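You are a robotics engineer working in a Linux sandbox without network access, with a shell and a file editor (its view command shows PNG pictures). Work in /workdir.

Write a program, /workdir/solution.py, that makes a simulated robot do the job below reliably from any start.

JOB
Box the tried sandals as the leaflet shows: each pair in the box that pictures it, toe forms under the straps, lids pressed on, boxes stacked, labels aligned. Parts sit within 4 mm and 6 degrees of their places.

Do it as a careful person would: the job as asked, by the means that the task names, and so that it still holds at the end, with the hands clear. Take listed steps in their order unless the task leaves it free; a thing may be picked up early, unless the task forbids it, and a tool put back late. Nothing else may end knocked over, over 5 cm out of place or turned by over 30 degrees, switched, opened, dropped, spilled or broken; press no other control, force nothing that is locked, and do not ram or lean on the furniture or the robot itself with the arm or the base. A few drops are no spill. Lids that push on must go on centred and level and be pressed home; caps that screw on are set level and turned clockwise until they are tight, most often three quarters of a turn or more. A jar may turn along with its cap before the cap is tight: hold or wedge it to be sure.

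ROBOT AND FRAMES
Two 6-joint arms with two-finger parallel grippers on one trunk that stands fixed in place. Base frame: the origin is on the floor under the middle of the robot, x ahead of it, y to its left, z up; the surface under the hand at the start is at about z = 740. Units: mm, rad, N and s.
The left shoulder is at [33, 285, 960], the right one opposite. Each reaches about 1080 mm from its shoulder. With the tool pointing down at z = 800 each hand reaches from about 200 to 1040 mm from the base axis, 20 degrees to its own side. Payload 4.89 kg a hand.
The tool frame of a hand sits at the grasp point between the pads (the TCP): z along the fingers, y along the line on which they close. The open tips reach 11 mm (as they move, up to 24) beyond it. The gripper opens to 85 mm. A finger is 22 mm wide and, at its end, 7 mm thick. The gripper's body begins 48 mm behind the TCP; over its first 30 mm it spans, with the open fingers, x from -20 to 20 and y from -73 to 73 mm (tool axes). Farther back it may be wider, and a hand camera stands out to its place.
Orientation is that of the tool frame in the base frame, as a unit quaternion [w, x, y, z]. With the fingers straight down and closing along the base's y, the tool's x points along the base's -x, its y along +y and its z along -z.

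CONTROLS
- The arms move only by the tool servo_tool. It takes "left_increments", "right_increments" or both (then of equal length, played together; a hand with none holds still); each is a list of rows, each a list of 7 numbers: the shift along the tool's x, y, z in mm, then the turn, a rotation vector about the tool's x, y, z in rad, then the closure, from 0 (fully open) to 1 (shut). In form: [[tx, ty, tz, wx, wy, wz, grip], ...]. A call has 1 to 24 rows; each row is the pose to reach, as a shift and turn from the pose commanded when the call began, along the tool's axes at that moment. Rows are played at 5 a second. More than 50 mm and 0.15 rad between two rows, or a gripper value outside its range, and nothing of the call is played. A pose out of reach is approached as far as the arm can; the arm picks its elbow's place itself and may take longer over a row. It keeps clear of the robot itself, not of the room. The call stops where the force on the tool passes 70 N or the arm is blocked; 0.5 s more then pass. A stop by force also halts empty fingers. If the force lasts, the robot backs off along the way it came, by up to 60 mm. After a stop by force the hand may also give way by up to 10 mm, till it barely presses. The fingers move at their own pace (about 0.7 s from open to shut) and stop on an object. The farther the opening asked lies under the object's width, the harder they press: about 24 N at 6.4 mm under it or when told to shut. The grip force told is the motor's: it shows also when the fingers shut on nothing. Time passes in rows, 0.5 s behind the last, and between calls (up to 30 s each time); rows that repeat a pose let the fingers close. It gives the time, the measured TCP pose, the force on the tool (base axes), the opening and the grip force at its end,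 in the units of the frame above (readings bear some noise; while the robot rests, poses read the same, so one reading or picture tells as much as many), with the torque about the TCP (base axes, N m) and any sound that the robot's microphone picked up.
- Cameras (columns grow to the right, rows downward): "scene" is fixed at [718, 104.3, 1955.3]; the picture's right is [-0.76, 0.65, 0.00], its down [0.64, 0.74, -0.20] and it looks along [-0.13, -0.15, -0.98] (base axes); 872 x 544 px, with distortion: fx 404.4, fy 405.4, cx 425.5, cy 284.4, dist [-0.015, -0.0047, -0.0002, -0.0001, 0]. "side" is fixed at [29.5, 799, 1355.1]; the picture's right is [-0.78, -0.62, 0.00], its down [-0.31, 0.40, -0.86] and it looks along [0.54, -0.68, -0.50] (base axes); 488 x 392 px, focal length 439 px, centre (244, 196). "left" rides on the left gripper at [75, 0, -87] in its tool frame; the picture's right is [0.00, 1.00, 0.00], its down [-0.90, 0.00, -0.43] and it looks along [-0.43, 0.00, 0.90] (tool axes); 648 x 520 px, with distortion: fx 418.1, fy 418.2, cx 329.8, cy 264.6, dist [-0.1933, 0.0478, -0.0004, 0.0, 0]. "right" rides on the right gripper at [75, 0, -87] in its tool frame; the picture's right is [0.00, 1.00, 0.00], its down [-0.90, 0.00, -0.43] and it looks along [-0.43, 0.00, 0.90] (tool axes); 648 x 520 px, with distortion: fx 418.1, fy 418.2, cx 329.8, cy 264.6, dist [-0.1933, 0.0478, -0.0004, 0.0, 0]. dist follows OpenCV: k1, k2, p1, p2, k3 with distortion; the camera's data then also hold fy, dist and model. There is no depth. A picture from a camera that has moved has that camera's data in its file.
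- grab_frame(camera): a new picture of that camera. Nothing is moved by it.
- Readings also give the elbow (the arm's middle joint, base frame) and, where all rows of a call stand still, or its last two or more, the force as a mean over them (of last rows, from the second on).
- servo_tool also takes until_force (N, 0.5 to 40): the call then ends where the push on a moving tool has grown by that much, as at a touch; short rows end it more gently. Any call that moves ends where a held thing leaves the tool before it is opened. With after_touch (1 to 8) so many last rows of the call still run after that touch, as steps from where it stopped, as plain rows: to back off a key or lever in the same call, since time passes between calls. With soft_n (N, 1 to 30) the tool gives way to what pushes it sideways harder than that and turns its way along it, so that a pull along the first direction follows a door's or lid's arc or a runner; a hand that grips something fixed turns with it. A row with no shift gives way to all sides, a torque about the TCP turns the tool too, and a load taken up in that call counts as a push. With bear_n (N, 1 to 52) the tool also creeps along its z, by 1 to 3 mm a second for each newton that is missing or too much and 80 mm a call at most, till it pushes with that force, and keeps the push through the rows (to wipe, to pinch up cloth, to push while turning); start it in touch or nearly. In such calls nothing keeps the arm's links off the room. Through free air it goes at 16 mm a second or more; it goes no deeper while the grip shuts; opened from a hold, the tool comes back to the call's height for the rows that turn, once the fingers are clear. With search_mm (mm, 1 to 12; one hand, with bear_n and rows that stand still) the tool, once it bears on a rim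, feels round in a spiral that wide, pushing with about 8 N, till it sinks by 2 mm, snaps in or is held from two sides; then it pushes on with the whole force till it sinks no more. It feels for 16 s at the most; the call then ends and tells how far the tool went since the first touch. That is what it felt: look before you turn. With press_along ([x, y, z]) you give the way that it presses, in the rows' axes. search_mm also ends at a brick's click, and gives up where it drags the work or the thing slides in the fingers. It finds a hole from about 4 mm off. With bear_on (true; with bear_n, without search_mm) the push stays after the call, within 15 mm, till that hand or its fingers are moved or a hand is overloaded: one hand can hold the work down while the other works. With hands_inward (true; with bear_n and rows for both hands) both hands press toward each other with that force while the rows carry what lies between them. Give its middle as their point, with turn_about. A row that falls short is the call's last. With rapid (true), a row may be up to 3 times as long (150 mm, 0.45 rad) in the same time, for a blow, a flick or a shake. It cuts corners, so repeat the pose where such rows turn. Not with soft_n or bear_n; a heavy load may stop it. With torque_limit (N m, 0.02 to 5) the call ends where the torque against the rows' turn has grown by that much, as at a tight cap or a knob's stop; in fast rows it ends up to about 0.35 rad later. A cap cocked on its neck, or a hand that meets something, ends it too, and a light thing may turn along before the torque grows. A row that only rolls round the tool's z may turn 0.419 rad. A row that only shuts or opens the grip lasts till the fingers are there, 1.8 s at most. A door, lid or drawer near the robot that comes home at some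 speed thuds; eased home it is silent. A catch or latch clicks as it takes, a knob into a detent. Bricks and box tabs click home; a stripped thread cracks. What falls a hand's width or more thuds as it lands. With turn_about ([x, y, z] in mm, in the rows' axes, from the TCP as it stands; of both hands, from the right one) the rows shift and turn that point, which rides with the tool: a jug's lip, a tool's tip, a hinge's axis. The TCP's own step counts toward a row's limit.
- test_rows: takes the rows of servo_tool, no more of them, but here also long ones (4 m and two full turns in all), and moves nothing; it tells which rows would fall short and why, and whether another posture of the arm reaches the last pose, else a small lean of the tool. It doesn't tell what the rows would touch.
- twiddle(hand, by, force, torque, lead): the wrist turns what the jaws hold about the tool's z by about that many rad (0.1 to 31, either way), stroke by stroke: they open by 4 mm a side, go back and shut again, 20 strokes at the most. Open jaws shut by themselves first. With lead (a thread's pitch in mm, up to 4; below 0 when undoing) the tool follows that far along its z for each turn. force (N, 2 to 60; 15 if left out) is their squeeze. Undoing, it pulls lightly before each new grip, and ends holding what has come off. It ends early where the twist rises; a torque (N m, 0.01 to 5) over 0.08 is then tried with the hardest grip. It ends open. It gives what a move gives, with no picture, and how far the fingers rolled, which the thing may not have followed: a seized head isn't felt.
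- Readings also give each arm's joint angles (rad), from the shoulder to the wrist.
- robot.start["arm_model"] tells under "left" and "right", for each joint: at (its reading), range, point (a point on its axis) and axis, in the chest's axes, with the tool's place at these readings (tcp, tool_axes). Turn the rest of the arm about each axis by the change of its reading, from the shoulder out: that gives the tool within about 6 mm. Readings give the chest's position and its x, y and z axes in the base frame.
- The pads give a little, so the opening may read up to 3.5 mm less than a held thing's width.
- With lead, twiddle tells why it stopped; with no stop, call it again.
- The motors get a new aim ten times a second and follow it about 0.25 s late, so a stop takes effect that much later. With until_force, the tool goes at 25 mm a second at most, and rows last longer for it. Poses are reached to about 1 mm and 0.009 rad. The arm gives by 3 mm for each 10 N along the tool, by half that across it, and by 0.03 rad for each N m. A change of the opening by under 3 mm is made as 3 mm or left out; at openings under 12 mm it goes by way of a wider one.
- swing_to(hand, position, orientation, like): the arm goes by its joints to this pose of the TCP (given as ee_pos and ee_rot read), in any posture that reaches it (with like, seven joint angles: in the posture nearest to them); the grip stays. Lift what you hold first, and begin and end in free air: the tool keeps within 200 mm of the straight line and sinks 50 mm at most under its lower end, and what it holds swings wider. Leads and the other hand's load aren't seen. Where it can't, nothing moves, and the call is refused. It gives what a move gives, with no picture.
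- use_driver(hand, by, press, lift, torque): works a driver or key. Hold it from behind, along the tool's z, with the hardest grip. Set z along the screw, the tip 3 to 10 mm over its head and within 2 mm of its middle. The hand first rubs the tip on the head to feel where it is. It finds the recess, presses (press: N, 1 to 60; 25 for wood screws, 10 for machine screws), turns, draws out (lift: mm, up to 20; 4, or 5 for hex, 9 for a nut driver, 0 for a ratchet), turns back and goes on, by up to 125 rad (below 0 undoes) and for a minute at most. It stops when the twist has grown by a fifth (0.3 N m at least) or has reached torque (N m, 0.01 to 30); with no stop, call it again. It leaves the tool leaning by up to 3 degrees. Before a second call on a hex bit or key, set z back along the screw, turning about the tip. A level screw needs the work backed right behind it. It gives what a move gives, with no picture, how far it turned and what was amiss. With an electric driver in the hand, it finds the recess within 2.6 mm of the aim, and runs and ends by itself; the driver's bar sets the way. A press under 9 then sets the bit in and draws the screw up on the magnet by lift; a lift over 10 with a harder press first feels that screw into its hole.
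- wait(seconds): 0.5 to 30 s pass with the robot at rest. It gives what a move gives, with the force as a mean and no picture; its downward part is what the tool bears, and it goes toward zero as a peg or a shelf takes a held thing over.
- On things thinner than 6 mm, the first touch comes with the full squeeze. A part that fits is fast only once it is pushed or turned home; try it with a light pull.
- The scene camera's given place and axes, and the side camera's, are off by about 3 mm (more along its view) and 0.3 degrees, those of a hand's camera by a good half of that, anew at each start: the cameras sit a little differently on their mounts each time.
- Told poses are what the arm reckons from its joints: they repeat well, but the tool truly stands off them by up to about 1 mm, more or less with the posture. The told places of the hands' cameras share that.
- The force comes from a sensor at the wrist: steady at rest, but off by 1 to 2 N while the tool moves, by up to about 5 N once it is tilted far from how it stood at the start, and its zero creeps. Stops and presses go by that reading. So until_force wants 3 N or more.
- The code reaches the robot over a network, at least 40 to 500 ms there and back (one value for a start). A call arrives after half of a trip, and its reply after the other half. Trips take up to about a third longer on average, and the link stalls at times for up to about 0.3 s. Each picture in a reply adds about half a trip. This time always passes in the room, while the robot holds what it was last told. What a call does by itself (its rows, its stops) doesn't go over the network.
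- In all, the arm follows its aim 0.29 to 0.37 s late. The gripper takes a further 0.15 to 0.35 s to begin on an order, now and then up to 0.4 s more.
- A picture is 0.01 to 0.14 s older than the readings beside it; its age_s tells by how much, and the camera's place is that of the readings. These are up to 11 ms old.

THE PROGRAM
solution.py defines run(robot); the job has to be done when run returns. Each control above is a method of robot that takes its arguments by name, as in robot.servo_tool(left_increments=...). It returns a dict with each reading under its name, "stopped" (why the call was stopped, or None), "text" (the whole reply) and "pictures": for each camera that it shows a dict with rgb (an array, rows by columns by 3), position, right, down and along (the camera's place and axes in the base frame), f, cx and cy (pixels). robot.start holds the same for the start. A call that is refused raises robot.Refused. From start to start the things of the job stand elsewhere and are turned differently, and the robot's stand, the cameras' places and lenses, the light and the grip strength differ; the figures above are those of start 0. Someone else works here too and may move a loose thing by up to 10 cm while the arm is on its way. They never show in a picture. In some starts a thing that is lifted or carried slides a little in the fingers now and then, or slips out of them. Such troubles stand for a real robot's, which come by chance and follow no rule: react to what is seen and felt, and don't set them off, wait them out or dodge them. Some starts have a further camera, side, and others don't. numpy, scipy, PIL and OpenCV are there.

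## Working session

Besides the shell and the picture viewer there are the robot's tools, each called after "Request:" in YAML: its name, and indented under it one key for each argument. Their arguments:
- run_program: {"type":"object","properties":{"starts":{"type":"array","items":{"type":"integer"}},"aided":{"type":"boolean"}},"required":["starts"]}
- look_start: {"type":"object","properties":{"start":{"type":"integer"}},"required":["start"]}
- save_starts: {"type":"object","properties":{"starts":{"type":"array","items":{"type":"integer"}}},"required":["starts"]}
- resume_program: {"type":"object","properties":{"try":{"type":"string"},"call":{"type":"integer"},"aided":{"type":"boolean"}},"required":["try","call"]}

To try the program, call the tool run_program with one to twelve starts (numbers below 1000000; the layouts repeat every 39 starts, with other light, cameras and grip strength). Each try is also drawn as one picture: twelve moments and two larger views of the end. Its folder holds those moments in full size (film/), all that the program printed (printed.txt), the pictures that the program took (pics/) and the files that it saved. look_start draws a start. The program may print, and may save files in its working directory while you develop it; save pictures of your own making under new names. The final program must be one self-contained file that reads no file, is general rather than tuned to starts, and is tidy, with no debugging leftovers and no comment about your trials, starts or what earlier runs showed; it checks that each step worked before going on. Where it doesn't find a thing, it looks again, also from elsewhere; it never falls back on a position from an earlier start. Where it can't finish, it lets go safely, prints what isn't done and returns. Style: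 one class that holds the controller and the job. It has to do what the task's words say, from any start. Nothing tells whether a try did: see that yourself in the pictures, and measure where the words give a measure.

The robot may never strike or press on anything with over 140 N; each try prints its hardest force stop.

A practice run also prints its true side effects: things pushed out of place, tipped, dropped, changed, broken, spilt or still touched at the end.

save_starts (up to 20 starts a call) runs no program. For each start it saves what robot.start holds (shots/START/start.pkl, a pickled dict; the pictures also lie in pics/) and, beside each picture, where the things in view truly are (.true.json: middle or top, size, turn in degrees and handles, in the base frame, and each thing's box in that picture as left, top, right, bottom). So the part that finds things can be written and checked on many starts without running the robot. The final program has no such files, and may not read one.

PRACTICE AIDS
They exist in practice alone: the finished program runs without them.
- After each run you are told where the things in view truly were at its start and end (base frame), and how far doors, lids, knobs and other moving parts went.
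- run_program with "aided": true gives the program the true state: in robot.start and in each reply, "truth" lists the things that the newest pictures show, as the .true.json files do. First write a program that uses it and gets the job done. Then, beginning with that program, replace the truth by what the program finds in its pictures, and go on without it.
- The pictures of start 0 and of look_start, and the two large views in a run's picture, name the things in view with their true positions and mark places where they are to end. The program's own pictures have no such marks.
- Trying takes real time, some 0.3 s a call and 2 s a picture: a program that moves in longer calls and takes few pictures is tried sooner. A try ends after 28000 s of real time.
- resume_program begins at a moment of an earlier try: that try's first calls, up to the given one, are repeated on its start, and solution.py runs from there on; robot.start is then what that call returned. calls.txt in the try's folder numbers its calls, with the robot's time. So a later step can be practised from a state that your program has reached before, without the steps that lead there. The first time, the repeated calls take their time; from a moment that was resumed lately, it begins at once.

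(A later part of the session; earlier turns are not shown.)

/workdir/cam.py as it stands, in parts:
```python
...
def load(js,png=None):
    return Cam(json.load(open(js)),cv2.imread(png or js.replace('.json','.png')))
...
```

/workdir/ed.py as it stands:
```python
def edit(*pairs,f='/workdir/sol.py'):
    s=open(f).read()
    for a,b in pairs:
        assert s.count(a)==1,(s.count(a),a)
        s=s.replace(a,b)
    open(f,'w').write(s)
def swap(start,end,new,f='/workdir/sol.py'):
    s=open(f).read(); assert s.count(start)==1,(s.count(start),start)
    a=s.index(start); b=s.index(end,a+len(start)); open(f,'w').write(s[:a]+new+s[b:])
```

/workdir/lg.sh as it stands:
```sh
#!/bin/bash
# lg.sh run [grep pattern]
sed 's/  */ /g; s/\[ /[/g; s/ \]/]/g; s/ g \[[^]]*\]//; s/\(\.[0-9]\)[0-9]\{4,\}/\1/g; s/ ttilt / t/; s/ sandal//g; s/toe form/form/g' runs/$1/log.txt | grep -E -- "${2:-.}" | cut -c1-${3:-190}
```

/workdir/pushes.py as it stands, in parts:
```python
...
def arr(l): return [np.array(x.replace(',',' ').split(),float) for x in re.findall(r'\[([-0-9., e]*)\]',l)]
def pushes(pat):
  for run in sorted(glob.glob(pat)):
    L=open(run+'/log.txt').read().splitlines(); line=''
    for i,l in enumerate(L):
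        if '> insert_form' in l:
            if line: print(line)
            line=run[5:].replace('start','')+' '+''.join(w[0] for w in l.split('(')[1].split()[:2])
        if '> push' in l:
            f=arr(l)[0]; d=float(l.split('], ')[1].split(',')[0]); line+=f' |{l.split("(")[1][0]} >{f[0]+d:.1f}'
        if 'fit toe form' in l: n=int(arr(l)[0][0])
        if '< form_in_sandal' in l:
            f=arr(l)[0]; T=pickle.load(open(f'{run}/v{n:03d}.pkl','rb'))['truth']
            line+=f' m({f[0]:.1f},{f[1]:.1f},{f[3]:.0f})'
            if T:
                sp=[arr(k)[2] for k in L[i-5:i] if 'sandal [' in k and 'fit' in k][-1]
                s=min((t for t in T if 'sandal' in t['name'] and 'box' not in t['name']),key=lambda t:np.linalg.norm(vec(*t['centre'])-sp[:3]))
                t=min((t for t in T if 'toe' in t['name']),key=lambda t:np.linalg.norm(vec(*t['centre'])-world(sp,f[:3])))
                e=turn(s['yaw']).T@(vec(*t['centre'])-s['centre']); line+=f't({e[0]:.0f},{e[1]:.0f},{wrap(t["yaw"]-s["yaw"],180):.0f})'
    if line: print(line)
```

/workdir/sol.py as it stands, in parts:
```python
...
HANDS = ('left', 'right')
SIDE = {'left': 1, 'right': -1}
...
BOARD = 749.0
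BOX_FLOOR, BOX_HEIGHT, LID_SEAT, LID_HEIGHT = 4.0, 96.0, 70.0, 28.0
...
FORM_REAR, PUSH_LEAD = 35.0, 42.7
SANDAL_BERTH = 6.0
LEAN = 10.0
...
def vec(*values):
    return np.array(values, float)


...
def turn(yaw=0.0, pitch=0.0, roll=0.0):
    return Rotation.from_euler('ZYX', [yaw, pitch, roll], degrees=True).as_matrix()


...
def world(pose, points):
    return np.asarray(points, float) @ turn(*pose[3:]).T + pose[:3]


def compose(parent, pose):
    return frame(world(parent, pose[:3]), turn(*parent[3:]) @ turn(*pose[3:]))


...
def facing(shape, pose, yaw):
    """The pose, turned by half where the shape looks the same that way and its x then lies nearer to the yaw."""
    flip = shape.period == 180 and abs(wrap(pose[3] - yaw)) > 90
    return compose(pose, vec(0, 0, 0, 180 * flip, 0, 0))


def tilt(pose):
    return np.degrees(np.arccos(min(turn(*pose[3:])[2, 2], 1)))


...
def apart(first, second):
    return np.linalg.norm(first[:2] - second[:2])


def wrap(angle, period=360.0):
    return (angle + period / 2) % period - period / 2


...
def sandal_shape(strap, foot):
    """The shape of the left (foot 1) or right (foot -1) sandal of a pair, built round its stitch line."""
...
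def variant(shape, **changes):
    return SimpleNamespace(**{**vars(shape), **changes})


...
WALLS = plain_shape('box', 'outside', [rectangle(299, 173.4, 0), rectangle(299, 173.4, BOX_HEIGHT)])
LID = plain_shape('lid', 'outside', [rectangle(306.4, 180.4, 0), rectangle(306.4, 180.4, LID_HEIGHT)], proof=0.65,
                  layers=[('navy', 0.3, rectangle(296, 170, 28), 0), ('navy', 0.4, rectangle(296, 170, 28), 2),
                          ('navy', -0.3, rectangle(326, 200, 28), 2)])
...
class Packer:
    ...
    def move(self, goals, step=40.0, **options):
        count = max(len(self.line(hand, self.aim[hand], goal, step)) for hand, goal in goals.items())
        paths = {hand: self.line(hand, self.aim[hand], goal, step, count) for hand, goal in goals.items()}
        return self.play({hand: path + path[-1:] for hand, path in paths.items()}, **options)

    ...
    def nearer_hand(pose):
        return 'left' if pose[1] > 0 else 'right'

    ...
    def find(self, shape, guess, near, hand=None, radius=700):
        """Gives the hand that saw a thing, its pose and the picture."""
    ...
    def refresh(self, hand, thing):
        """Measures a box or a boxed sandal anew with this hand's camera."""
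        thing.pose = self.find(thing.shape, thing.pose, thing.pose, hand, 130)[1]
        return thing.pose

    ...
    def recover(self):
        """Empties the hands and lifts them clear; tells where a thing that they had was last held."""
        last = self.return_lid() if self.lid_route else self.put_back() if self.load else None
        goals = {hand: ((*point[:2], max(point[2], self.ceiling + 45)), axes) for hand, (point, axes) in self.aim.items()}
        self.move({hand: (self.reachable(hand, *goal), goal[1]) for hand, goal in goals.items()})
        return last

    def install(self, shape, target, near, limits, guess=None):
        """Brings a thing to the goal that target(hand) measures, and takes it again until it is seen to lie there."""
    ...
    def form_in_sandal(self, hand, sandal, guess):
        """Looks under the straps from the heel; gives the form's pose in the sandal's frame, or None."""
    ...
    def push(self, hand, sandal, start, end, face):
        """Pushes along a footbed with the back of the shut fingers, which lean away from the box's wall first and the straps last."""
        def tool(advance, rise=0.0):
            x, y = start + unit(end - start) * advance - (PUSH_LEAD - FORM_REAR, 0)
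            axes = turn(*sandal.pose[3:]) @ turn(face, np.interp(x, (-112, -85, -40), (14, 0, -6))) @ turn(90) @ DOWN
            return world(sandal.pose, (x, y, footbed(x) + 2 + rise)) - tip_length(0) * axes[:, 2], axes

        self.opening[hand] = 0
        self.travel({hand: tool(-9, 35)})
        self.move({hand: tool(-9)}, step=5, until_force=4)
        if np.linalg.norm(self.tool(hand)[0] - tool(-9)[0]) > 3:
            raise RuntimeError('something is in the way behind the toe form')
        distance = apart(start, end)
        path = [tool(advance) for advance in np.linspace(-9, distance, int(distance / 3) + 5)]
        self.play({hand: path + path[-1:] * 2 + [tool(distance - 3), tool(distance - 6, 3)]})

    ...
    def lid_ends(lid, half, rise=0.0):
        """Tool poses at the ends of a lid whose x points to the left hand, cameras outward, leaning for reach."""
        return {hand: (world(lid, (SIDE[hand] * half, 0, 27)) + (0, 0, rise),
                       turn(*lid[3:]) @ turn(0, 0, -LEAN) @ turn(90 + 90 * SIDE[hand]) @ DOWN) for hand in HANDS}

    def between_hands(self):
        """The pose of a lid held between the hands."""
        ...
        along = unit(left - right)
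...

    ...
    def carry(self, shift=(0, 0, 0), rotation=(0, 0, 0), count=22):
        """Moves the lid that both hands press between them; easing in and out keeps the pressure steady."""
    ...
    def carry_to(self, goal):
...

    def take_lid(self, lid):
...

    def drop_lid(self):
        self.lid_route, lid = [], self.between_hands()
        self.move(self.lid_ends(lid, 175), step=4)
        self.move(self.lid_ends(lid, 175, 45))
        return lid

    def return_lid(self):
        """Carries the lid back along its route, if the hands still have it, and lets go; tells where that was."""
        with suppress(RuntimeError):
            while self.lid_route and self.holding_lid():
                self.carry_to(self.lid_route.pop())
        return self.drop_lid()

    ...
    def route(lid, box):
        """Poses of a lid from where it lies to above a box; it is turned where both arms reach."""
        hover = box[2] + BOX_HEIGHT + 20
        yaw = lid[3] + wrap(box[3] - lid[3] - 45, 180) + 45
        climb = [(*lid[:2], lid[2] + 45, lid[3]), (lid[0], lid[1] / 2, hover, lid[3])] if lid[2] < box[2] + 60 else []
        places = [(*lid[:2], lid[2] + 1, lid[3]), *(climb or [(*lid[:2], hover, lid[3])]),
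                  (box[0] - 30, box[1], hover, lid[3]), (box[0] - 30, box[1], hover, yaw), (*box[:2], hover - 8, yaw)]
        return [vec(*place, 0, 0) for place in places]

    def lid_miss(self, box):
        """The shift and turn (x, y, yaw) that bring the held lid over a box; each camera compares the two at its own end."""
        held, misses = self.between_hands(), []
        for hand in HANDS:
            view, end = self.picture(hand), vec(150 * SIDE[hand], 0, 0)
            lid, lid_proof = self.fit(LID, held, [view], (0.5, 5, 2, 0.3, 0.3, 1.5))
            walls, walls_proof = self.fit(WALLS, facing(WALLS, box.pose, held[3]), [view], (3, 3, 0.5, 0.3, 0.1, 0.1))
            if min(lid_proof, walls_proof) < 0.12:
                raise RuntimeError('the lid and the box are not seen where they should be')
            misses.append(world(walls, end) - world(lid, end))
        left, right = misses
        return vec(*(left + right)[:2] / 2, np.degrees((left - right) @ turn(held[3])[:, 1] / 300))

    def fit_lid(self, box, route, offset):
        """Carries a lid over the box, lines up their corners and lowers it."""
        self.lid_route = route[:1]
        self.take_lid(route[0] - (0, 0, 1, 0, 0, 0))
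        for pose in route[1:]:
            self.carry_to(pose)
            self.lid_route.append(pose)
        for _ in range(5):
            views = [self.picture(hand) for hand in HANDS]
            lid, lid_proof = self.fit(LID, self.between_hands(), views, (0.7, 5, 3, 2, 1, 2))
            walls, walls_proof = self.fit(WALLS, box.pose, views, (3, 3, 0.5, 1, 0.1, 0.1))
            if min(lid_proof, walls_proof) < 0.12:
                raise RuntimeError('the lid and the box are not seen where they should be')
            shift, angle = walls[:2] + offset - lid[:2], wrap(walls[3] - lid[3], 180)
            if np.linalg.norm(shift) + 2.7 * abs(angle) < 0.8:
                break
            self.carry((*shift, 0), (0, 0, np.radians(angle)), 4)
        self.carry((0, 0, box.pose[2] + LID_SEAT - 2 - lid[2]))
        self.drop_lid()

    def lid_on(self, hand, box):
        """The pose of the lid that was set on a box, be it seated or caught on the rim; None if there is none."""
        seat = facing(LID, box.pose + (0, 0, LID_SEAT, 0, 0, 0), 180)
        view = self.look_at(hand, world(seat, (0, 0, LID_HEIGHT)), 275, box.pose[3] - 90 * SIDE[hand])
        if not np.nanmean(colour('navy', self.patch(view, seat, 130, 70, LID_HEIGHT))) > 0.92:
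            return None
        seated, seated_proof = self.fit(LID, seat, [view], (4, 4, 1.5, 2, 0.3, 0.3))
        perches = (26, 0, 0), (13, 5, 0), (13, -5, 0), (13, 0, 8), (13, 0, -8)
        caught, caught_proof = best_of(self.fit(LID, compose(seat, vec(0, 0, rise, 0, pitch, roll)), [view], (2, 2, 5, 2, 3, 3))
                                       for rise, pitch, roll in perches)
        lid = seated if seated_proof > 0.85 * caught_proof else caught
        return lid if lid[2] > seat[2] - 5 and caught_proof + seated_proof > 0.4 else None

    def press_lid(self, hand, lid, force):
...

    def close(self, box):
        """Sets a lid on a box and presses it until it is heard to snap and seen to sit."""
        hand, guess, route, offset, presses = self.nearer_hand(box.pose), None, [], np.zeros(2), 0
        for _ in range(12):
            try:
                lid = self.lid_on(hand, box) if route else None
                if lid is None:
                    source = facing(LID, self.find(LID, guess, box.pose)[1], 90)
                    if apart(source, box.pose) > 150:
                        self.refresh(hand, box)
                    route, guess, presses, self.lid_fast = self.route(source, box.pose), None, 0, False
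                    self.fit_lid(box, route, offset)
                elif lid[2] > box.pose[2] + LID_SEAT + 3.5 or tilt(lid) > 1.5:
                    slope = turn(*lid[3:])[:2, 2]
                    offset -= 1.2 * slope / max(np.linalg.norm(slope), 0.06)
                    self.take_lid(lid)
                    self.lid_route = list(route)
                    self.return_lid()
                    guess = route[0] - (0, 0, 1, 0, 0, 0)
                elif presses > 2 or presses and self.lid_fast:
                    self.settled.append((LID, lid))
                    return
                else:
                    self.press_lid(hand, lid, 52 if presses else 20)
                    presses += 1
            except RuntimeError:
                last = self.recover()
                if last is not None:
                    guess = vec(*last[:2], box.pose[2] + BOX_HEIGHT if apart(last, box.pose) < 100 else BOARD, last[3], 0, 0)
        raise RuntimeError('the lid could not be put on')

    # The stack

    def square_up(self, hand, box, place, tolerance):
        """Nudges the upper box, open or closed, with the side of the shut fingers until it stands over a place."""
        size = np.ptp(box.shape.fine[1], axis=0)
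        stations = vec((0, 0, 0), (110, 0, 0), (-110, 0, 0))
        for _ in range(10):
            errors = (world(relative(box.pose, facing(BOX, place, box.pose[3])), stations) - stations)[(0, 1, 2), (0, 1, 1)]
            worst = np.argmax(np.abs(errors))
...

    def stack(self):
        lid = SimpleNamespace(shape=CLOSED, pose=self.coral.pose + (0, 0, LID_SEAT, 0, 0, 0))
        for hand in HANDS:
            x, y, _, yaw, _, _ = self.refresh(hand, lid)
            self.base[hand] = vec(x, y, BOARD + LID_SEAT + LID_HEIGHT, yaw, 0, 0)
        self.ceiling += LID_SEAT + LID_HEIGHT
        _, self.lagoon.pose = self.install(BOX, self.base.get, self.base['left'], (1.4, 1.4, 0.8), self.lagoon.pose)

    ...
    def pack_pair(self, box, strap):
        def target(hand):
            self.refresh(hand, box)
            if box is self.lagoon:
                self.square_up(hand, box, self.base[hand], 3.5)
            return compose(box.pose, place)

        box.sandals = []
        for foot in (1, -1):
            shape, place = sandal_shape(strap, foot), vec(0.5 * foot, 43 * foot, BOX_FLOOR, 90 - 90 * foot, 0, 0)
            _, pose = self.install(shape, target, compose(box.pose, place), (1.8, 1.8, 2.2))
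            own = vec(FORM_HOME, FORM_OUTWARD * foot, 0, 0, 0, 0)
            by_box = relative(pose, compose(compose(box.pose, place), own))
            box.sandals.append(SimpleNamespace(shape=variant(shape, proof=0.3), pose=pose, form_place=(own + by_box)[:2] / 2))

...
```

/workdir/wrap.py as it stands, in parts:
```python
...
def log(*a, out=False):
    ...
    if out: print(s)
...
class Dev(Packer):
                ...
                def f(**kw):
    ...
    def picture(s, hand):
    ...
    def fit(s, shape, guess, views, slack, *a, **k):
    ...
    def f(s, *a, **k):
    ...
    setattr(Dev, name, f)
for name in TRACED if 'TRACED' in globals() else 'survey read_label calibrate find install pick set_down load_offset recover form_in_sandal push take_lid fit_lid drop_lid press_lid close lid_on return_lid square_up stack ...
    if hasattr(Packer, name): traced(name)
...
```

```bash
cd /workdir; cat > tmp/x.py <<'E'
from ed import *
swap("    def drop_lid(self):","    def return_lid(self):",'''    def drop_lid(self):
        self.lid_route, lid = [], self.between_hands()
        with suppress(RuntimeError):
            self.move(self.lid_ends(lid, 172), step=3)
        self.move(self.lid_ends(lid, 175), step=4)
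        self.move(self.lid_ends(lid, 175, 45))
        return lid

''')
swap("    def lid_miss(self, box):","    def lid_on(self, hand, box):",'''    def lid_miss(self, box):
        """The shift and the yaw that bring the held lid onto a box's rim; each camera compares the two at its own end."""
        held, misses = self.between_hands(), []
        for hand in HANDS:
            view, end = self.picture(hand), vec(150 * SIDE[hand], 0, 0)
            lid, lid_proof = self.fit(LID, held, [view], (0.5, 5, 2, 0.3, 0.3, 1.5))
            walls, walls_proof = self.fit(WALLS, facing(WALLS, box.pose, held[3]), [view], (3, 3, 0.5, 0.3, 0.1, 0.1))
            if min(lid_proof, walls_proof) < 0.12:
                raise RuntimeError('the lid and the box are not seen where they should be')
            misses.append(world(walls, end + (0, 0, BOX_HEIGHT)) - world(lid, end))
        left, right = misses
        return vec(*(left + right) / 2, np.degrees((left - right) @ turn(held[3])[:, 1] / 300))

    def lower_lid(self, box):
        """Lines the held lid up with a box and lowers it; where it catches on the rim, it is tried again a little aside."""
        aside = np.zeros(2)
        for twist in (0, 0, 0.35, -0.35, 0, 0.6, -0.6, 0):
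            for correction in range(5, -1, -1):
                x, y, z, yaw = self.lid_miss(box) + (*aside, 0, twist)
                if np.hypot(x, y) + 2.6 * abs(yaw) < 0.9 or not correction:
                    break
                self.carry((x, y, z + 10), (0, 0, np.radians(yaw)), 4)
            above, borne = self.between_hands(), sum(map(self.force, HANDS))
            self.carry((0, 0, z - 7), count=10)
            if (sum(map(self.force, HANDS)) - borne)[2] < 4.5:
                self.carry((0, 0, LID_SEAT - BOX_HEIGHT + 5), count=12)
                return
            lean = (turn(*self.between_hands()[3:]) - turn(*above[3:]))[:2, 2]
            aside -= 0.8 * lean / max(np.linalg.norm(lean), 0.012)
            self.carry((0, 0, 7 - z), count=10)
        raise RuntimeError('the lid does not go over the rim')

    def fit_lid(self, box, route):
        self.lid_route = route[:1]
        self.take_lid(route[0] - (0, 0, 1, 0, 0, 0))
        for pose in route[1:]:
            self.carry_to(pose)
            self.lid_route.append(pose)
        self.lower_lid(box)
        self.drop_lid()

    def take_off(self, lid, route):
        """Returns a lid that lies askew on a box to the start of its route."""
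        lid = facing(LID, lid, 135)
        self.take_lid(lid)
        self.lid_route = [*route[:-1], vec(*lid[:2], max(lid[2] + 15, route[-2][2]), lid[3], 0, 0)]
        self.return_lid()

''')
swap("    def close(self, box):","    # The stack",'''    def close(self, box):
        """Sets a lid on a box and presses it until it is heard to snap and seen to sit."""
        hand, guess, route, presses = self.nearer_hand(box.pose), None, [], 0
        for _ in range(12):
            try:
                lid = self.lid_on(hand, box) if route else None
                if lid is None:
                    lid = self.find(LID, guess, box.pose)[1]
                    if not route or lid[2] < box.pose[2] + 50:
                        route = self.route(facing(LID, lid, 90), self.steady(hand, box))
                        guess, presses, self.lid_fast = None, 0, False
                        self.fit_lid(box, route)
                        continue
                if abs(lid[2] - box.pose[2] - LID_SEAT) > 3.5 or tilt(lid) > 1.5:
                    self.take_off(lid, route)
                    guess = route[0] - (0, 0, 1, 0, 0, 0)
                elif presses > 2 or presses and self.lid_fast:
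                    self.settled.append((LID, lid))
                    return
                else:
                    self.press_lid(hand, lid, 52 if presses else 20)
                    presses += 1
            except RuntimeError:
                last = self.recover()
                if last is not None:
                    guess = vec(*last[:2], box.pose[2] + BOX_HEIGHT if apart(last, box.pose) < 100 else BOARD, last[3], 0, 0)
        raise RuntimeError('the lid could not be put on')

''')
edit(("    def stack(self):",'''    def steady(self, hand, box):
        """Measures an open box anew; the upper one is squared up if it has shifted."""
        self.refresh(hand, box)
        if box is self.lagoon:
            self.square_up(hand, box, self.base[hand], 3.5)
        return box.pose

    def stack(self):'''),
('''        def target(hand):
            self.refresh(hand, box)
            if box is self.lagoon:
                self.square_up(hand, box, self.base[hand], 3.5)
            return compose(box.pose, place)

        box.sandals = []''','''        box.sandals = []'''),
("self.install(shape, target, compose(box.pose, place), (1.8, 1.8, 2.2))","self.install(shape, lambda hand: compose(self.steady(hand, box), place), compose(box.pose, place), (1.8, 1.8, 2.2))"),
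('''        climb = [(*lid[:2], lid[2] + 45, lid[3]), (lid[0], lid[1] / 2, hover, lid[3])] if lid[2] < box[2] + 60 else []
        places = [(*lid[:2], lid[2] + 1, lid[3]), *(climb or [(*lid[:2], hover, lid[3])]),
''','''        places = [(*lid[:2], lid[2] + 1, lid[3]), (*lid[:2], lid[2] + 45, lid[3]), (lid[0], lid[1] / 2, hover, lid[3]),
'''))
edit(("take_lid fit_lid drop_lid","take_lid fit_lid lid_miss take_off drop_lid"),f='wrap.py')
E
python - < tmp/x.py
./lg.sh 042_start38 "insert_form|> push|form_in_sandal|< install" 200 | head -24
```

```text
 < install (right, [591.2 193.8 753. 0.3 -0. -0.])
 < install (left, [590. 110.2 753. 179.2 0. -0.])
 > insert_form c91 t216 (coral left)
 < install (left, [532.5 196.5 768.3 1.8 -0. 0.])
 > form_in_sandal c116 t274 (left, coral left, [-58.5 1.2 15.3 1.6 -0. 0.])
 < form_in_sandal [-58.3 1.4 15.3 0.9 1.2 -0.]
 > push c118 t278 (left, coral left, [-93.3 0.8], [-60.3 1.8], 2.5)
 > form_in_sandal c121 t292 (left, coral left, [-25.3 1.8 0. 0. 0. 0.])
 < form_in_sandal [-26.4 0.8 14.4 0.6 2.8 0.]
 > push c123 t297 (left, coral left, [-61.4 0.4], [-30.6 1.8], 2.0)
 > form_in_sandal c126 t310 (left, coral left, [3.4 1.8 0. 0. 0. 0.])
 < form_in_sandal [2.5 2.6 13.2 0.2 2.4 0.]
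 > push c128 t315 (left, coral left, [-32.4 2.5], [-10. 1.8], 1.8)
 > form_in_sandal c131 t328 (left, coral left, [23.4 1.8 0. 0. 0. 0.])
 < form_in_sandal [23.6 2.5 12.6 -0.3 1.2 -0.]
 > insert_form c133 t332 (coral right)
 < install (left, [648.8 107.8 768.3 178.6 0. 0.])
 > form_in_sandal c156 t380 (left, coral right, [-58.6 1.3 15.3 -0.6 -0. 0.])
 < form_in_sandal [-58.6 1.5 15.3 -0.5 1.2 0.]
 > push c158 t385 (left, coral right, [-93.6 1.8], [-60.6 -1.], 2.5)
 > form_in_sandal c161 t399 (left, coral right, [-25.6 -1. 0. 0. 0. 0.])
 < form_in_sandal [-25. 3.5 14.3 4.2 2.8 0.2]
 > push c163 t403 (left, coral right, [-59.9 0.9], [-31.7 -1.3], -0.8)
 > form_in_sandal c166 t416 (left, coral right, [3.6 -1.3 0. 0. 0. 0.])
```

```bash
cd /workdir; cat > tmp/x.py <<'E'
from ed import *
edit(("""f=arr(l)[0]; d=float(l.split('], ')[1].split(',')[0]); line+=f' |{l.split("(")[1][0]} >{f[0]+d:.1f}'""",
"""a,b=arr(l)[:2]; line+=f' |{l.split("(")[1][0]} {a[1]:.1f}>{b[1]:.1f} f{float(l.split("], ")[-1][:-1]):.1f}'"""),
("line+=f' m({f[0]:.1f},{f[1]:.1f},{f[3]:.0f})'","line+=f' m({f[0]:.0f},{f[1]:.1f},{f[3]:.0f})'"),f='pushes.py')
from pushes import *
pushes('runs/042*')
E
python - < tmp/x.py
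```

```text
042_11 cl m(-60,1.8,0)t(-58,1,0) |l 1.6>1.7 f2.5 m(-26,2.2,1)t(-24,1,2) |l 1.6>1.7 f1.7 m(2,2.7,0)t(4,2,1) |l 2.7>1.7 f1.6 m(24,2.7,-0)t(26,3,1)
042_11 cr m(-58,-1.0,-1)t(-58,-0,-1) |l -0.4>-1.6 f2.5 m(-26,-1.2,-2)t(-24,-1,-2) |l -0.2>-1.6 f3.8 m(4,1.1,-0)t(4,1,-1) |l 1.4>-0.2 f4.2 m(21,2.2,-0)t(22,2,-1) |l 2.2>2.0 f4.3 m(24,2.2,0)t(25,2,-1)
042_11 tl m(-57,2.6,1)t(-56,2,1) |l 2.2>2.0 f2.5 m(-24,2.6,1)t(-22,2,2) |l 1.7>2.0 f1.4 m(1,2.6,0)t(3,3,1) |l 2.5>2.0 f1.3 m(23,3.0,-0)t(25,3,1)
042_11 tr m(-60,-0.8,-1)t(-59,0,-1) |l -0.1>-1.7 f2.5 m(-27,-0.2,2)t(-25,0,2) |l -1.1>-1.7 f1.3 m(3,-0.7,1)t(4,-0,1) |l -1.1>-1.7 f0.8 m(24,0.4,2)t(25,1,1)
042_17 cl m(-59,2.1,-1)t(-59,2,-1) |l 2.5>2.1 f2.5 m(-26,2.9,-1)t(-26,2,-3) |l 3.5>2.1 f3.4 m(3,4.2,-1)t(4,4,-2) |l 4.9>3.1 f4.3 m(24,5.7,-1)t(25,6,-1)
042_17 cr m(-58,-3.2,1)t(-58,-3,1) |l -4.1>-1.9 f2.5 m(-24,-1.5,1)t(-24,-1,1) |l -2.3>-1.9 f1.5 m(2,-1.2,0)t(2,-1,0) |l -1.5>-1.9 f1.1 m(22,-0.8,0)t(23,-1,0)
042_17 tl m(-60,1.4,-0)t(-59,1,0) |l 1.5>1.5 f2.5 m(-27,1.3,1)t(-25,0,1) |l 0.5>1.5 f1.5 m(2,2.7,0)t(4,2,1) |l 2.6>1.5 f1.5 m(24,2.1,-0)t(25,2,0)
042_17 tr m(-55,-3.4,0)t(-55,-3,0) |l -3.6>-2.0 f2.5 m(-23,-3.2,-2)t(-22,-3,-3) |l -1.8>-2.0 f4.3 m(4,-2.3,-0)t(5,-2,-1) |l -2.0>-2.0 f4.7 m(24,-0.1,1)t(24,1,3)
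042_27 cl m(-58,2.9,-0)t(-58,3,0) |l 2.9>1.6 f2.5 m(-25,2.9,-2)t(-23,2,-3) |l 4.4>2.0 f4.5 m(3,5.0,-0)t(4,5,-1) |l 5.3>3.6 f4.9 m(23,5.9,-1)t(25,6,0)
042_27 cr m(-57,-0.3,-0)t(-57,1,0) |l -0.1>-1.7 f2.5 m(-26,-0.2,-0)t(-24,1,-2) |l 0.1>-1.7 f2.9 m(4,0.8,-0)t(5,1,-2) |l 1.1>-0.5 f3.3 m(24,1.3,-0)t(26,1,-2)
042_27 tl m(-58,1.3,0)t(-57,1,0) |l 1.2>1.6 f2.5 m(-25,1.2,2)t(-23,1,2) |l -0.1>1.6 f0.9 m(2,1.1,-0)t(3,1,0) |l 1.1>1.6 f0.9 m(23,1.7,-0)t(24,2,0)
042_27 tr m(-57,-1.5,2)t(-56,-1,2) |l -2.5>-1.3 f2.5 m(-24,-1.7,-2)t(-23,-1,-2) |l -0.6>-1.3 f3.9 m(4,0.2,-0)t(5,1,0) |l 0.4>-1.3 f4.1 m(23,2.0,2)t(25,2,0)
042_32 cl m(-58,3.5,-0)t(-57,3,0) |l 3.7>1.8 f2.5 m(-25,2.9,2)t(-23,2,2) |l 1.8>1.8 f1.1 m(3,3.2,-0)t(5,3,1) |l 3.4>1.8 f1.4 m(22,3.3,-0)t(24,3,0)
042_32 cr m(-59,-3.3,-1)t(-58,-2,-1) |l -2.7>-2.1 f2.5 m(-26,-2.5,-2)t(-24,-2,-2) |l -1.6>-2.1 f3.7 m(4,-0.8,-0)t(3,0,-1) |l -0.7>-2.1 f3.9 m(23,-0.5,-0)t(22,0,-1)
042_32 tl m(-59,2.2,1)t(-58,1,1) |l 1.7>1.8 f2.5 m(-26,2.1,0)t(-25,2,1) |l 2.1>1.8 f2.4 m(3,3.3,0)t(5,3,2) |l 3.3>1.8 f2.4 m(24,3.4,-1)t(24,4,2)
042_32 tr m(-57,-1.1,1)t(-58,-0,0) |l -1.5>-1.9 f2.5 m(-25,-1.0,0)t(-24,-0,1) |l -1.3>-1.9 f2.1 m(5,-0.8,1)t(4,0,2) |l -1.6>-1.9 f1.2 m(23,-1.1,-0)t(24,0,1)
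042_33 cl m(-59,0.9,-2)t(-58,1,-3) |l 1.8>1.5 f2.5 m(-27,1.7,-1)t(-26,1,-3) |l 2.1>1.5 f3.0 m(3,3.0,-2)t(5,3,-2) |l 4.1>2.4 f4.4 m(23,4.4,-1)t(25,5,-1)
042_33 cr m(-59,-2.5,0)t(-58,-3,1) |l -2.8>-1.5 f2.5 m(-26,-1.7,-0)t(-25,-2,-1) |l -1.4>-1.5 f2.9 m(4,-1.1,-0)t(4,-1,-2) |l -0.9>-1.5 f3.1 m(24,-0.2,-1)t(23,-1,-1)
042_38 cl m(-58,1.4,1)t(-57,1,1) |l 0.8>1.8 f2.5 m(-26,0.8,1)t(-25,0,1) |l 0.4>1.8 f2.0 m(2,2.6,0)t(4,3,2) |l 2.5>1.8 f1.9 m(24,2.5,-0)t(25,3,2)
042_38 cr m(-59,1.5,-0)t(-58,1,0) |l 1.8>-1.0 f2.5 m(-25,3.5,4)t(-25,4,6) |l 0.9>-1.3 f-0.9 m(4,3.4,3)t(3,4,4) |l 1.7>0.1 f-3.1 m(25,2.7,-0)t(23,3,4)
042_38 tl m(-58,2.9,1)t(-58,2,1) |l 2.3>1.3 f2.5 m(-25,2.7,-2)t(-24,2,-2) |l 3.9>1.5 f4.0 m(2,3.9,-0)t(3,3,0) |l 4.2>2.5 f4.4 m(23,4.4,-1)t(24,4,-1)
042_38 tr m(-58,-1.1,-1)t(-57,-1,-1) |l -0.5>-1.7 f2.5 m(-26,1.3,2)t(-25,1,3) |l 0.1>-1.7 f0.8 m(3,0.3,2)t(4,-0,3) |l -1.0>-1.7 f-0.9 m(23,-0.6,-0)t(24,1,5)
```

```bash
cd /workdir; cat > reg.py <<'E'
from pushes import *
def data(pats):
  D=[]
  for pat in pats:
   for run in sorted(glob.glob('runs/'+pat)):
    L=open(run+'/log.txt').read().splitlines(); prev=None; push=None
    for i,l in enumerate(L):
        if '> insert_form' in l: prev=None; k=0; foot=1 if 'left' in l else -1; coral='coral' in l
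        if '> push' in l: a,b=arr(l)[:2]; push=(a,b,float(l.split("], ")[-1][:-1])); k+=1
        if 'fit toe form' in l: n=int(arr(l)[0][0])
        if '< form_in_sandal' in l:
            f=arr(l)[0]; T=pickle.load(open(f'{run}/v{n:03d}.pkl','rb'))['truth']; tr=None
            if T:
                sp=[arr(k)[2] for k in L[i-5:i] if 'sandal [' in k and 'fit' in k][-1]
                s=min((t for t in T if 'sandal' in t['name'] and 'box' not in t['name']),key=lambda t:np.linalg.norm(vec(*t['centre'])-sp[:3]))
                t=min((t for t in T if 'toe' in t['name']),key=lambda t:np.linalg.norm(vec(*t['centre'])-world(sp,f[:3])))
                e=turn(s['yaw']).T@(vec(*t['centre'])-s['centre']); tr=vec(e[0],e[1],wrap(t["yaw"]-s["yaw"],180))
            cur=(f[[0,1,3]],tr)
            if prev is not None and push is not None: D.append(SimpleNamespace(run=run,k=k,foot=foot,coral=coral,m0=prev[0],t0=prev[1],m1=cur[0],t1=cur[1],a=push[0],b=push[1],face=push[2]))
            prev=cur; push=None
  return D
def reg(name,y,X):
    A=np.column_stack(list(X.values())); c=np.linalg.lstsq(A,y,rcond=None)[0]; r=y-A@c; se=np.sqrt(np.diag(np.linalg.inv(A.T@A)))*r.std()
    print(name,*[f'{k} {v:.2f}±{s:.2f}' for k,v,s in zip(X,c,se)],f'sd {r.std():.2f} (raw {y.std():.2f}) n {len(y)}')
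E
cat > tmp/x.py <<'E'
from reg import *
D=[d for d in data(['042*']) if d.b[0]-d.a[0]>10]
g=lambda f:np.array([f(d) for d in D],float); R=np.pi/180
dist=g(lambda d:d.b[0]-d.a[0]); face=g(lambda d:d.face); aside=g(lambda d:d.b[1]-d.a[1]); foot=g(lambda d:d.foot); last=g(lambda d:d.k==3); first=g(lambda d:d.k==1)
for nm,p0,p1 in (('meas',g(lambda d:d.m0),g(lambda d:d.m1)),('true',g(lambda d:d.t0),g(lambda d:d.t1))):
    X=dict(face=dist*face*R,aside=aside,yaw=dist*p0[:,2]*R,one=dist/30,foot=foot*dist/30,y0=p0[:,1]-1.7*foot)
    reg(nm+' dy',p1[:,1]-p0[:,1],X)
    reg(nm+' drear',p1[:,1]-p0[:,1]-35*R*(p1[:,2]-p0[:,2]),X)
    reg(nm+' yaw',p1[:,2],dict(face=face,course=aside/dist/R,yaw=p0[:,2],one=face*0+1,foot=foot))
for k in (1,2,3):
    e=np.array([d.m1-d.t1 for d in D if d.k==k]); print(k,e.mean(0),e.std(0))
E
python - < tmp/x.py
```

```text
meas dy face 0.57±0.22 aside 0.37±0.22 yaw -0.79±0.32 one -0.08±0.31 foot -0.15±0.08 y0 0.27±0.17 sd 0.64 (raw 0.83) n 66
meas drear face 0.46±0.26 aside 0.81±0.27 yaw -0.37±0.39 one 0.12±0.37 foot -0.04±0.10 y0 0.53±0.21 sd 0.76 (raw 0.83) n 66
meas yaw face -0.01±0.16 course -0.08±0.06 yaw 0.27±0.19 one -0.08±0.44 foot -0.20±0.14 sd 1.12 (raw 1.20) n 66
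true dy face 0.56±0.31 aside -0.25±0.19 yaw 0.07±0.21 one -0.05±0.42 foot -0.15±0.13 y0 -0.22±0.15 sd 0.86 (raw 0.95) n 66
true drear face 0.69±0.34 aside 0.31±0.22 yaw 0.33±0.23 one -0.23±0.46 foot 0.01±0.14 y0 0.08±0.17 sd 0.95 (raw 1.01) n 66
true yaw face -0.08±0.22 course -0.15±0.08 yaw 0.63±0.17 one 0.20±0.59 foot -0.07±0.19 sd 1.56 (raw 1.97) n 66
1 [-1.3  0.1  0.1] [0.7 0.6 0.9]
2 [-0.8 -0.1 -0.2] [1.  0.5 1. ]
3 [-1.  -0.2 -0.7] [1.1 0.6 1.7]
```

```bash
cd /workdir; for r in 042_start27 042_start38; do ./lg.sh $r "insert_form|> push|< mount|< install|fit coral .* \[[0-9]*\] " 150 | grep -B2 -E "mount|> push" | grep -E "mount|push|fit coral" | awk '/mount/||/push/{if(/push/){n++; if(n%3==1){print p; print}} else print} {p=$0}' | head -8; done
```

```text
 < mount [-0.67, -1.77, 1.98, 0.04, 0.14, 0.14] [0.01, -0.07, 5.08]
 < mount [-1.67, -0.48, -3.73, -0.0, -0.24, 0.09] [0.04, -0.07, 5.05]
 fit coral left [44] -> [541.2 195.6 753. 0.5 0. -0.] q 0.44 ERR [1.2 -0.4 0.] -0.5 t0
 > push c119 t287 (left, coral left, [-93.5 2.9], [-60.5 1.6], 2.5)
 fit coral right [56] -> [541.2 109.2 753. 178.8 -0. -0.] q 0.31 ERR [1.2 -0.8 -0.] -0.2 t0
 > push c162 t401 (left, coral right, [-91.7 -0.1], [-58.7 -1.7], 2.5)
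 > push c172 t438 (left, coral right, [-30.7 1.1], [-10.2 -0.5], 3.2)
 > push c321 t856 (left, teal left, [-92.8 1.2], [-59.8 1.6], 2.5)
 < mount [-0.77, 1.3, 1.72, 0.03, 0.01, -0.01] [0.01, -0.06, 5.29]
 < mount [0.84, -0.91, 1.14, 0.12, -0.06, 0.08] [0.01, -0.06, 5.02]
 fit coral left [44] -> [591. 195.4 753. 0.1 0. -0.] q 0.48 ERR [1. -0.6 -0.] 0.1 t0
 > push c118 t278 (left, coral left, [-93.3 0.8], [-60.3 1.8], 2.5)
 fit coral right [56] -> [590.1 110.2 753. 179.3 0. -0.] q 0.47 ERR [0.1 0.2 -0.] 0.3 t0
 > push c158 t385 (left, coral right, [-93.6 1.8], [-60.6 -1.], 2.5)
 > push c168 t421 (left, coral right, [-31. 1.7], [-12.1 0.1], -3.1)
 > push c335 t863 (left, teal left, [-92.8 2.3], [-59.8 1.3], 2.5)
```

```bash
cd /workdir; cat > tmp/x.py <<'E'
from ed import *
edit(("np.linspace(-9, distance, int(distance / 3) + 5)]","np.linspace(-9, distance, int((distance + 9) / PUSH_STEP) + 2)]"),("SANDAL_BERTH = 6.0","PUSH_STEP = 3.0\nSANDAL_BERTH = 6.0"))
E
python - < tmp/x.py
cat > exp5.py <<'E'

def true_form(d, sandal):
    T = d.reply['truth']; s = min((t for t in T if 'sandal' in t['name'] and 'box' not in t['name']), key=lambda t: np.linalg.norm(vec(*t['centre']) - sandal.pose[:3]))
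    t = min((t for t in T if 'toe' in t['name']), key=lambda t: np.linalg.norm(vec(*t['centre']) - sandal.pose[:3]))
    e = turn(s['yaw']).T @ (vec(*t['centre']) - s['centre']); return vec(e[0], e[1], wrap(t['yaw'] - s['yaw'], 180))
def run(robot):
    d = Dev(robot); h = 'left'
    m, w, pose, foot, y = CASE
    d.mount[h] = vec(*m); d.white[h] = vec(*w)
    s = SimpleNamespace(shape=variant(sandal_shape('coral', foot), proof=0.3), pose=vec(*pose), form_place=vec(23.5, 1.6 * foot))
    f = vec(-58, y, 0, 0, 0, 0)
    for k in range(4):
        f = d.form_in_sandal(h, s, f); print(f[[0, 1, 3]], true_form(d, s), end=' | ')
        if k == 3: break
        rear = world(f, (-35, 0, 0))[:2]; dist = (33, 28, 23.5 - f[0])[k]
        d.push(h, s, rear, rear + (dist, dist * np.radians(COURSE)), FACE); f = vec(f[0] + dist, f[1], 0, 0, 0, 0)
A = [-0.67, -1.77, 1.98, 0.04, 0.14, 0.14], [0.01, -0.07, 5.08], (541.2, 195.6, 753, 0.5, 0, 0), 1, 2.9
B = [-0.77, 1.3, 1.72, 0.03, 0.01, -0.01], [0.01, -0.06, 5.29], (590.1, 110.2, 753, 179.3, 0, 0), -1, 1.5
E
mk(){ { cat sol.py wrap.py exp5.py; echo "$1"; } > solution.py; }; declare -f mk > mk.sh; echo 'mk "$1"' >> mk.sh; bash mk.sh "CASE=A; PUSH_STEP=12; FACE=4.5; COURSE=-3"
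```

```text
(no output)
```

Request:
resume_program:
  try: "runs/042_start27"
  call: 119
  aided: true

```text
start 27: the program ran to its end; ended at 339 s after 17 calls; force stops 0; side effects: none; picture: runs/045_start27/film.png
truly, at the start (base frame, mm): coral slide sandal middle [513.0, -340.0, 775.0], turned -3.0 degrees; toe form middle [718.0, 457.0, 758.0], turned 65.0 degrees; coral slide sandal middle [537.0, 320.0, 775.0], turned 177.0 degrees; toe form middle [685.0, -382.0, 758.0], turned -13.0 degrees; lagoon sandal box middle [540.0, -63.0, 797.0], turned -90.0 degrees; teal cross-strap sandal middle [513.0, 430.0, 774.0], turned -177.0 degrees; toe form middle [868.0, 453.0, 758.0], turned 143.0 degrees; teal cross-strap sandal middle [537.0, -230.0, 774.0], turned 3.0 degrees; toe form middle [844.0, -401.0, 757.0], turned 78.0 degrees; navy box lid middle [812.0, 217.0, 763.0], turned 180.0 degrees; navy box lid middle [812.0, -127.0, 763.0], turned 180.0 degrees; coral sandal box middle [540.0, 153.0, 797.0], turned -90.0 degrees; number one cube middle [680.0, -484.0, 754.0], turned -88.0 degrees; returns board middle [640.0, 45.0, 744.0], turned -90.0 degrees; number nine cube middle [742.0, -484.0, 754.0], turned -89.0 degrees; number three cube middle [804.0, -484.0, 754.0], turned -92.0 degrees
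truly, at the end (base frame, mm): coral slide sandal middle [540.0, 196.0, 779.0], turned 1.0 degrees; toe form middle [564.0, 202.0, 774.0], turned -179.0 degrees; coral slide sandal middle [539.0, 110.0, 779.0], turned 179.0 degrees; toe form middle [685.0, -382.0, 758.0], turned -13.0 degrees; lagoon sandal box middle [540.0, -63.0, 797.0], turned -90.0 degrees; teal cross-strap sandal middle [513.0, 430.0, 774.0], turned -177.0 degrees; toe form middle [868.0, 453.0, 758.0], turned 143.0 degrees; teal cross-strap sandal middle [537.0, -230.0, 774.0], turned 3.0 degrees; toe form middle [844.0, -401.0, 757.0], turned 78.0 degrees; navy box lid middle [812.0, 217.0, 763.0], turned 180.0 degrees; navy box lid middle [812.0, -127.0, 763.0], turned 180.0 degrees; coral sandal box middle [540.0, 153.0, 797.0], turned -90.0 degrees; returns board middle [640.0, 45.0, 744.0], turned -90.0 degrees
[-58.5   3.    0.2] [-58.   3.   0.] | [-25.5   2.1  -1.5] [-24.    1.4  -2. ] | [ 1.7  4.4 -0.5] [ 3.1  3.9 -1. ] | [22.5  6.3 -0.7] [24.1  5.6  0. ] |
```

```bash
cd /workdir; bash mk.sh "CASE=A; PUSH_STEP=3; FACE=0; COURSE=0"
```

```text
(no output)
```

Request:
resume_program:
  try: "runs/042_start27"
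  call: 119
  aided: true

```text
start 27: the program ran to its end; ended at 344 s after 17 calls; force stops 0; side effects: none; picture: runs/046_start27/film.png
truly, at the start (base frame, mm): coral slide sandal middle [513.0, -340.0, 775.0], turned -3.0 degrees; toe form middle [718.0, 457.0, 758.0], turned 65.0 degrees; coral slide sandal middle [537.0, 320.0, 775.0], turned 177.0 degrees; toe form middle [685.0, -382.0, 758.0], turned -13.0 degrees; lagoon sandal box middle [540.0, -63.0, 797.0], turned -90.0 degrees; teal cross-strap sandal middle [513.0, 430.0, 774.0], turned -177.0 degrees; toe form middle [868.0, 453.0, 758.0], turned 143.0 degrees; teal cross-strap sandal middle [537.0, -230.0, 774.0], turned 3.0 degrees; toe form middle [844.0, -401.0, 757.0], turned 78.0 degrees; navy box lid middle [812.0, 217.0, 763.0], turned 180.0 degrees; navy box lid middle [812.0, -127.0, 763.0], turned 180.0 degrees; coral sandal box middle [540.0, 153.0, 797.0], turned -90.0 degrees; number one cube middle [680.0, -484.0, 754.0], turned -88.0 degrees; returns board middle [640.0, 45.0, 744.0], turned -90.0 degrees; number nine cube middle [742.0, -484.0, 754.0], turned -89.0 degrees; number three cube middle [804.0, -484.0, 754.0], turned -92.0 degrees
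truly, at the end (base frame, mm): coral slide sandal middle [540.0, 196.0, 779.0], turned 1.0 degrees; toe form middle [565.0, 195.0, 774.0], turned 176.0 degrees; coral slide sandal middle [539.0, 110.0, 779.0], turned 179.0 degrees; toe form middle [685.0, -382.0, 758.0], turned -13.0 degrees; lagoon sandal box middle [540.0, -63.0, 797.0], turned -90.0 degrees; teal cross-strap sandal middle [513.0, 430.0, 774.0], turned -177.0 degrees; toe form middle [868.0, 453.0, 758.0], turned 143.0 degrees; teal cross-strap sandal middle [537.0, -230.0, 774.0], turned 3.0 degrees; toe form middle [844.0, -401.0, 757.0], turned 78.0 degrees; navy box lid middle [812.0, 217.0, 763.0], turned 180.0 degrees; navy box lid middle [812.0, -127.0, 763.0], turned 180.0 degrees; coral sandal box middle [540.0, 153.0, 797.0], turned -90.0 degrees; returns board middle [640.0, 45.0, 744.0], turned -90.0 degrees
[-58.5   2.9   0.1] [-58.   3.   0.] | [-25.6   1.5  -3. ] [-24.    1.4  -5. ] | [ 1.9  0.6 -2. ] [ 4.  -1.1 -5. ] | [22.9  0.1  0.1] [25.  -1.4 -5. ] |
```

```bash
cd /workdir; bash mk.sh "CASE=A; PUSH_STEP=3; FACE=4.5; COURSE=-12"
```

```text
(no output)
```

Request:
resume_program:
  try: "runs/042_start27"
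  call: 119
  aided: true

```text
start 27: the program ran to its end; ended at 344 s after 17 calls; force stops 0; side effects: none; picture: runs/047_start27/film.png
truly, at the start (base frame, mm): coral slide sandal middle [513.0, -340.0, 775.0], turned -3.0 degrees; toe form middle [718.0, 457.0, 758.0], turned 65.0 degrees; coral slide sandal middle [537.0, 320.0, 775.0], turned 177.0 degrees; toe form middle [685.0, -382.0, 758.0], turned -13.0 degrees; lagoon sandal box middle [540.0, -63.0, 797.0], turned -90.0 degrees; teal cross-strap sandal middle [513.0, 430.0, 774.0], turned -177.0 degrees; toe form middle [868.0, 453.0, 758.0], turned 143.0 degrees; teal cross-strap sandal middle [537.0, -230.0, 774.0], turned 3.0 degrees; toe form middle [844.0, -401.0, 757.0], turned 78.0 degrees; navy box lid middle [812.0, 217.0, 763.0], turned 180.0 degrees; navy box lid middle [812.0, -127.0, 763.0], turned 180.0 degrees; coral sandal box middle [540.0, 153.0, 797.0], turned -90.0 degrees; number one cube middle [680.0, -484.0, 754.0], turned -88.0 degrees; returns board middle [640.0, 45.0, 744.0], turned -90.0 degrees; number nine cube middle [742.0, -484.0, 754.0], turned -89.0 degrees; number three cube middle [804.0, -484.0, 754.0], turned -92.0 degrees
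truly, at the end (base frame, mm): coral slide sandal middle [540.0, 196.0, 779.0], turned 1.0 degrees; toe form middle [564.0, 199.0, 774.0], turned -179.0 degrees; coral slide sandal middle [539.0, 110.0, 779.0], turned 179.0 degrees; toe form middle [685.0, -382.0, 758.0], turned -13.0 degrees; lagoon sandal box middle [540.0, -63.0, 797.0], turned -90.0 degrees; teal cross-strap sandal middle [513.0, 430.0, 774.0], turned -177.0 degrees; toe form middle [868.0, 453.0, 758.0], turned 143.0 degrees; teal cross-strap sandal middle [537.0, -230.0, 774.0], turned 3.0 degrees; toe form middle [844.0, -401.0, 757.0], turned 78.0 degrees; navy box lid middle [812.0, 217.0, 763.0], turned 180.0 degrees; navy box lid middle [812.0, -127.0, 763.0], turned 180.0 degrees; coral sandal box middle [540.0, 153.0, 797.0], turned -90.0 degrees; returns board middle [640.0, 45.0, 744.0], turned -90.0 degrees
[-58.5   2.9   0.1] [-58.   3.   0.] | [-26.    2.4   0.3] [-24.    2.4   0. ] | [ 0.8  2.7 -0.6] [2. 2. 0.] | [22.8  3.2 -0.2] [24.   2.6  0. ] |
```

```bash
cd /workdir; for r in 024_start7 026_start7 027_start7 028_start7 029_start7 030_start33 031_start33 032_start33 033_start33; do echo "$r: $(grep -A1 'def push' runs/$r/solution.py | head -2 | tr '\n' ' ' | sed 's/  */ /g' | cut -c1-220)"; done; ls tmp | tr '\n' ' '; ls
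```

```text
024_start7:  def push(self, hand, sandal, start, stop): """Slides shut fingertips along the footbed, leaning away from the box's wall first and from the straps last.""" 
026_start7:  def push(self, hand, sandal, start, stop): """Slides shut fingertips along the footbed, leaning away from the box's wall first and from the straps last.""" 
027_start7:  def push(self, hand, sandal, start, stop): """Slides shut fingertips along the footbed, leaning away from the box's wall first and from the straps last.""" 
028_start7:  def push(self, hand, sandal, start, stop): """Pushes a form between two places with two fingertips, which lean away from the box's wall.""" 
029_start7:  def push(self, hand, sandal, start, stop): """Pushes a form between two places with two fingertips, which lean away from the box's wall.""" 
030_start33:  def push(self, hand, sandal, start, stop): """Pushes a form between two places with two fingertips, which lean away from the box's wall.""" 
031_start33:  def push(self, hand, sandal, start, stop): """Pushes a form between two places with two fingertips, which lean away from the box's wall.""" 
032_start33:  def push(self, hand, sandal, start, stop): """Pushes a form between two places with two fingertips, which lean away from the box's wall.""" 
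033_start33:  def push(self, hand, sandal, form, distance, course): """Pushes a form with the back of the shut fingers, which lean away from the box's wall first and from the straps last.""" 
a.png a.py a1.png a2.png a3.png a4.png a5.png a6.png a7.png a8.png cal6.pkl cs.py e.py leaf.png leafM.pkl m.png m0.png m1.png m2.png p2.png p3.png p4.png p5.png p6.png p7.png p8.png side.png sol_034.py sol_036.py sol_042.py stitch.pkl t1.py t2.py t2h.py t3.py t4.py t4b.py t5.py t6.py t7.py v.py x.py z.py NOTES.md
ba.py
base.py
base2.py
cal.py
cam.py
collect.txt
dbg.py
dev0.py
ds.py
ed.py
exp1.py
exp2.py
exp3.py
exp4.py
exp5.py
heel.py
hov.py
leaf.py
lf.py
lf2.py
lf3.py
lg.sh
m1.py
m2.py
mk.sh
mont.py
per.py
pics
pushes.py
reg.py
rp.py
runs
shots
sol.py
solution.py
start0
stats.py
summ.py
summ2.py
tmp
track.py
tuck.py
wrap.py
```

```bash
cd /workdir; sed -n '/def push/,/def insert_form/p' runs/032_start33/solution.py | head -24; for r in 028_start7 029_start7 030_start33 031_start33 032_start33; do echo == $r; ./lg.sh $r "< form_in|EXC|!stop" 130 | head -9 | tr '\n' ';' | sed 's/< form_in_sandal//g' | cut -c1-520; echo; done
```

```text
    def push(self, hand, sandal, start, stop):
        """Pushes a form between two places with two fingertips, which lean away from the box's wall."""
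        axes = turn(*sandal.pose[3:]) @ turn(0, 0, LEAN) @ turn(90 - 90 * sandal.shape.foot) @ DOWN

        def tool(x, y, rise=0.0):
            tips = world(sandal.pose, (x - PUSH_LEAD, y, footbed(x - PUSH_LEAD - 11) + 3.5))
            return tips - (tip_length(PUSH_OPENING) + rise) * axes[:, 2], axes

        self.opening[hand] = PUSH_OPENING
        behind = start[0] - 7
        self.travel({hand: tool(behind, start[1], 85)})
        if self.move({hand: tool(behind, start[1])}, step=5, until_force=4):
            raise RuntimeError('something is in the way behind the toe form')
        marks = np.linspace(behind, stop[0], int((stop[0] - behind) / 3) + 2)
        path = [tool(x, np.interp(x, (start[0], stop[0]), (start[1], stop[1]))) for x in marks]
        self.play({hand: path + path[-1:] * 2 + [tool(stop[0] - 3, stop[1]), tool(stop[0] - 7, stop[1], 2)]})
        self.move({hand: tool(stop[0] - 7, stop[1], 85)}, step=25)

    def slide_form(self, hand, sandal, form):
        """Pushes a form from the heel under the straps, in stages with a look after each."""
        line = FORM_OUTWARD * sandal.shape.foot
        for _ in range(7):
            form = self.form_in_sandal(hand, sandal, form)
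            if form[0] > FORM_HOME - 1.2:
== 028_start7
  [-58.6 1.7 15.3 -0.2 1.3 -0.];  [-17.8 1.9 14. 2.3 2.8 0.1];  [15.3 1.3 12.8 3.1 1.6 0.];  [22.9 0.7 12.6 3.3 1.2 0.]; !stop 151 stopped in row 4 (left hand): the force on the tool changed by as much as was asked; the commanded pose now lies on the;  [-58.7 -0.3 15.3 0.7 1.3 0.];  [-28.7 -0.1 14.5 0.6 2.8 -0.];  [4.6 0.9 13.2 0.1 1.8 -0.]; !stop 195 stopped in row 19 (left hand): the force on the tool changed by as much as was asked; the commanded pose now lies on th;

== 029_start7

== 030_start33
 !stop 45 stopped in row 4 (left hand): the force on the tool changed by as much as was asked; the commanded pose now lies on the ; !stop 146 stopped in row 4 (left hand): the held thing left the tool; the commanded pose is now the measured one ('l', [792.2, 13; EXC in set_down c146 v44: stopped in row 4 (left hand): the held thing left the tool; the commanded pose is now the measured one; EXC in install c149 v44: the form could not be put in its place;

== 031_start33
 EXC in find c33 v18: no box was found;

== 032_start33
 !stop 51 stopped in row 5 (left hand): the held thing left the tool; the commanded pose is now the measured one ('l', [744.1, 230; EXC in set_down c51 v21: stopped in row 5 (left hand): the held thing left the tool; the commanded pose is now the measured one; !stop 63 stopped in row 5 (left hand): the held thing left the tool; the commanded pose is now the measured one ('l', [732.0, 236; EXC in set_down c63 v24: stopped in row 5 (left hand): the held thing left the tool; the commanded pose is now the measured one;
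```

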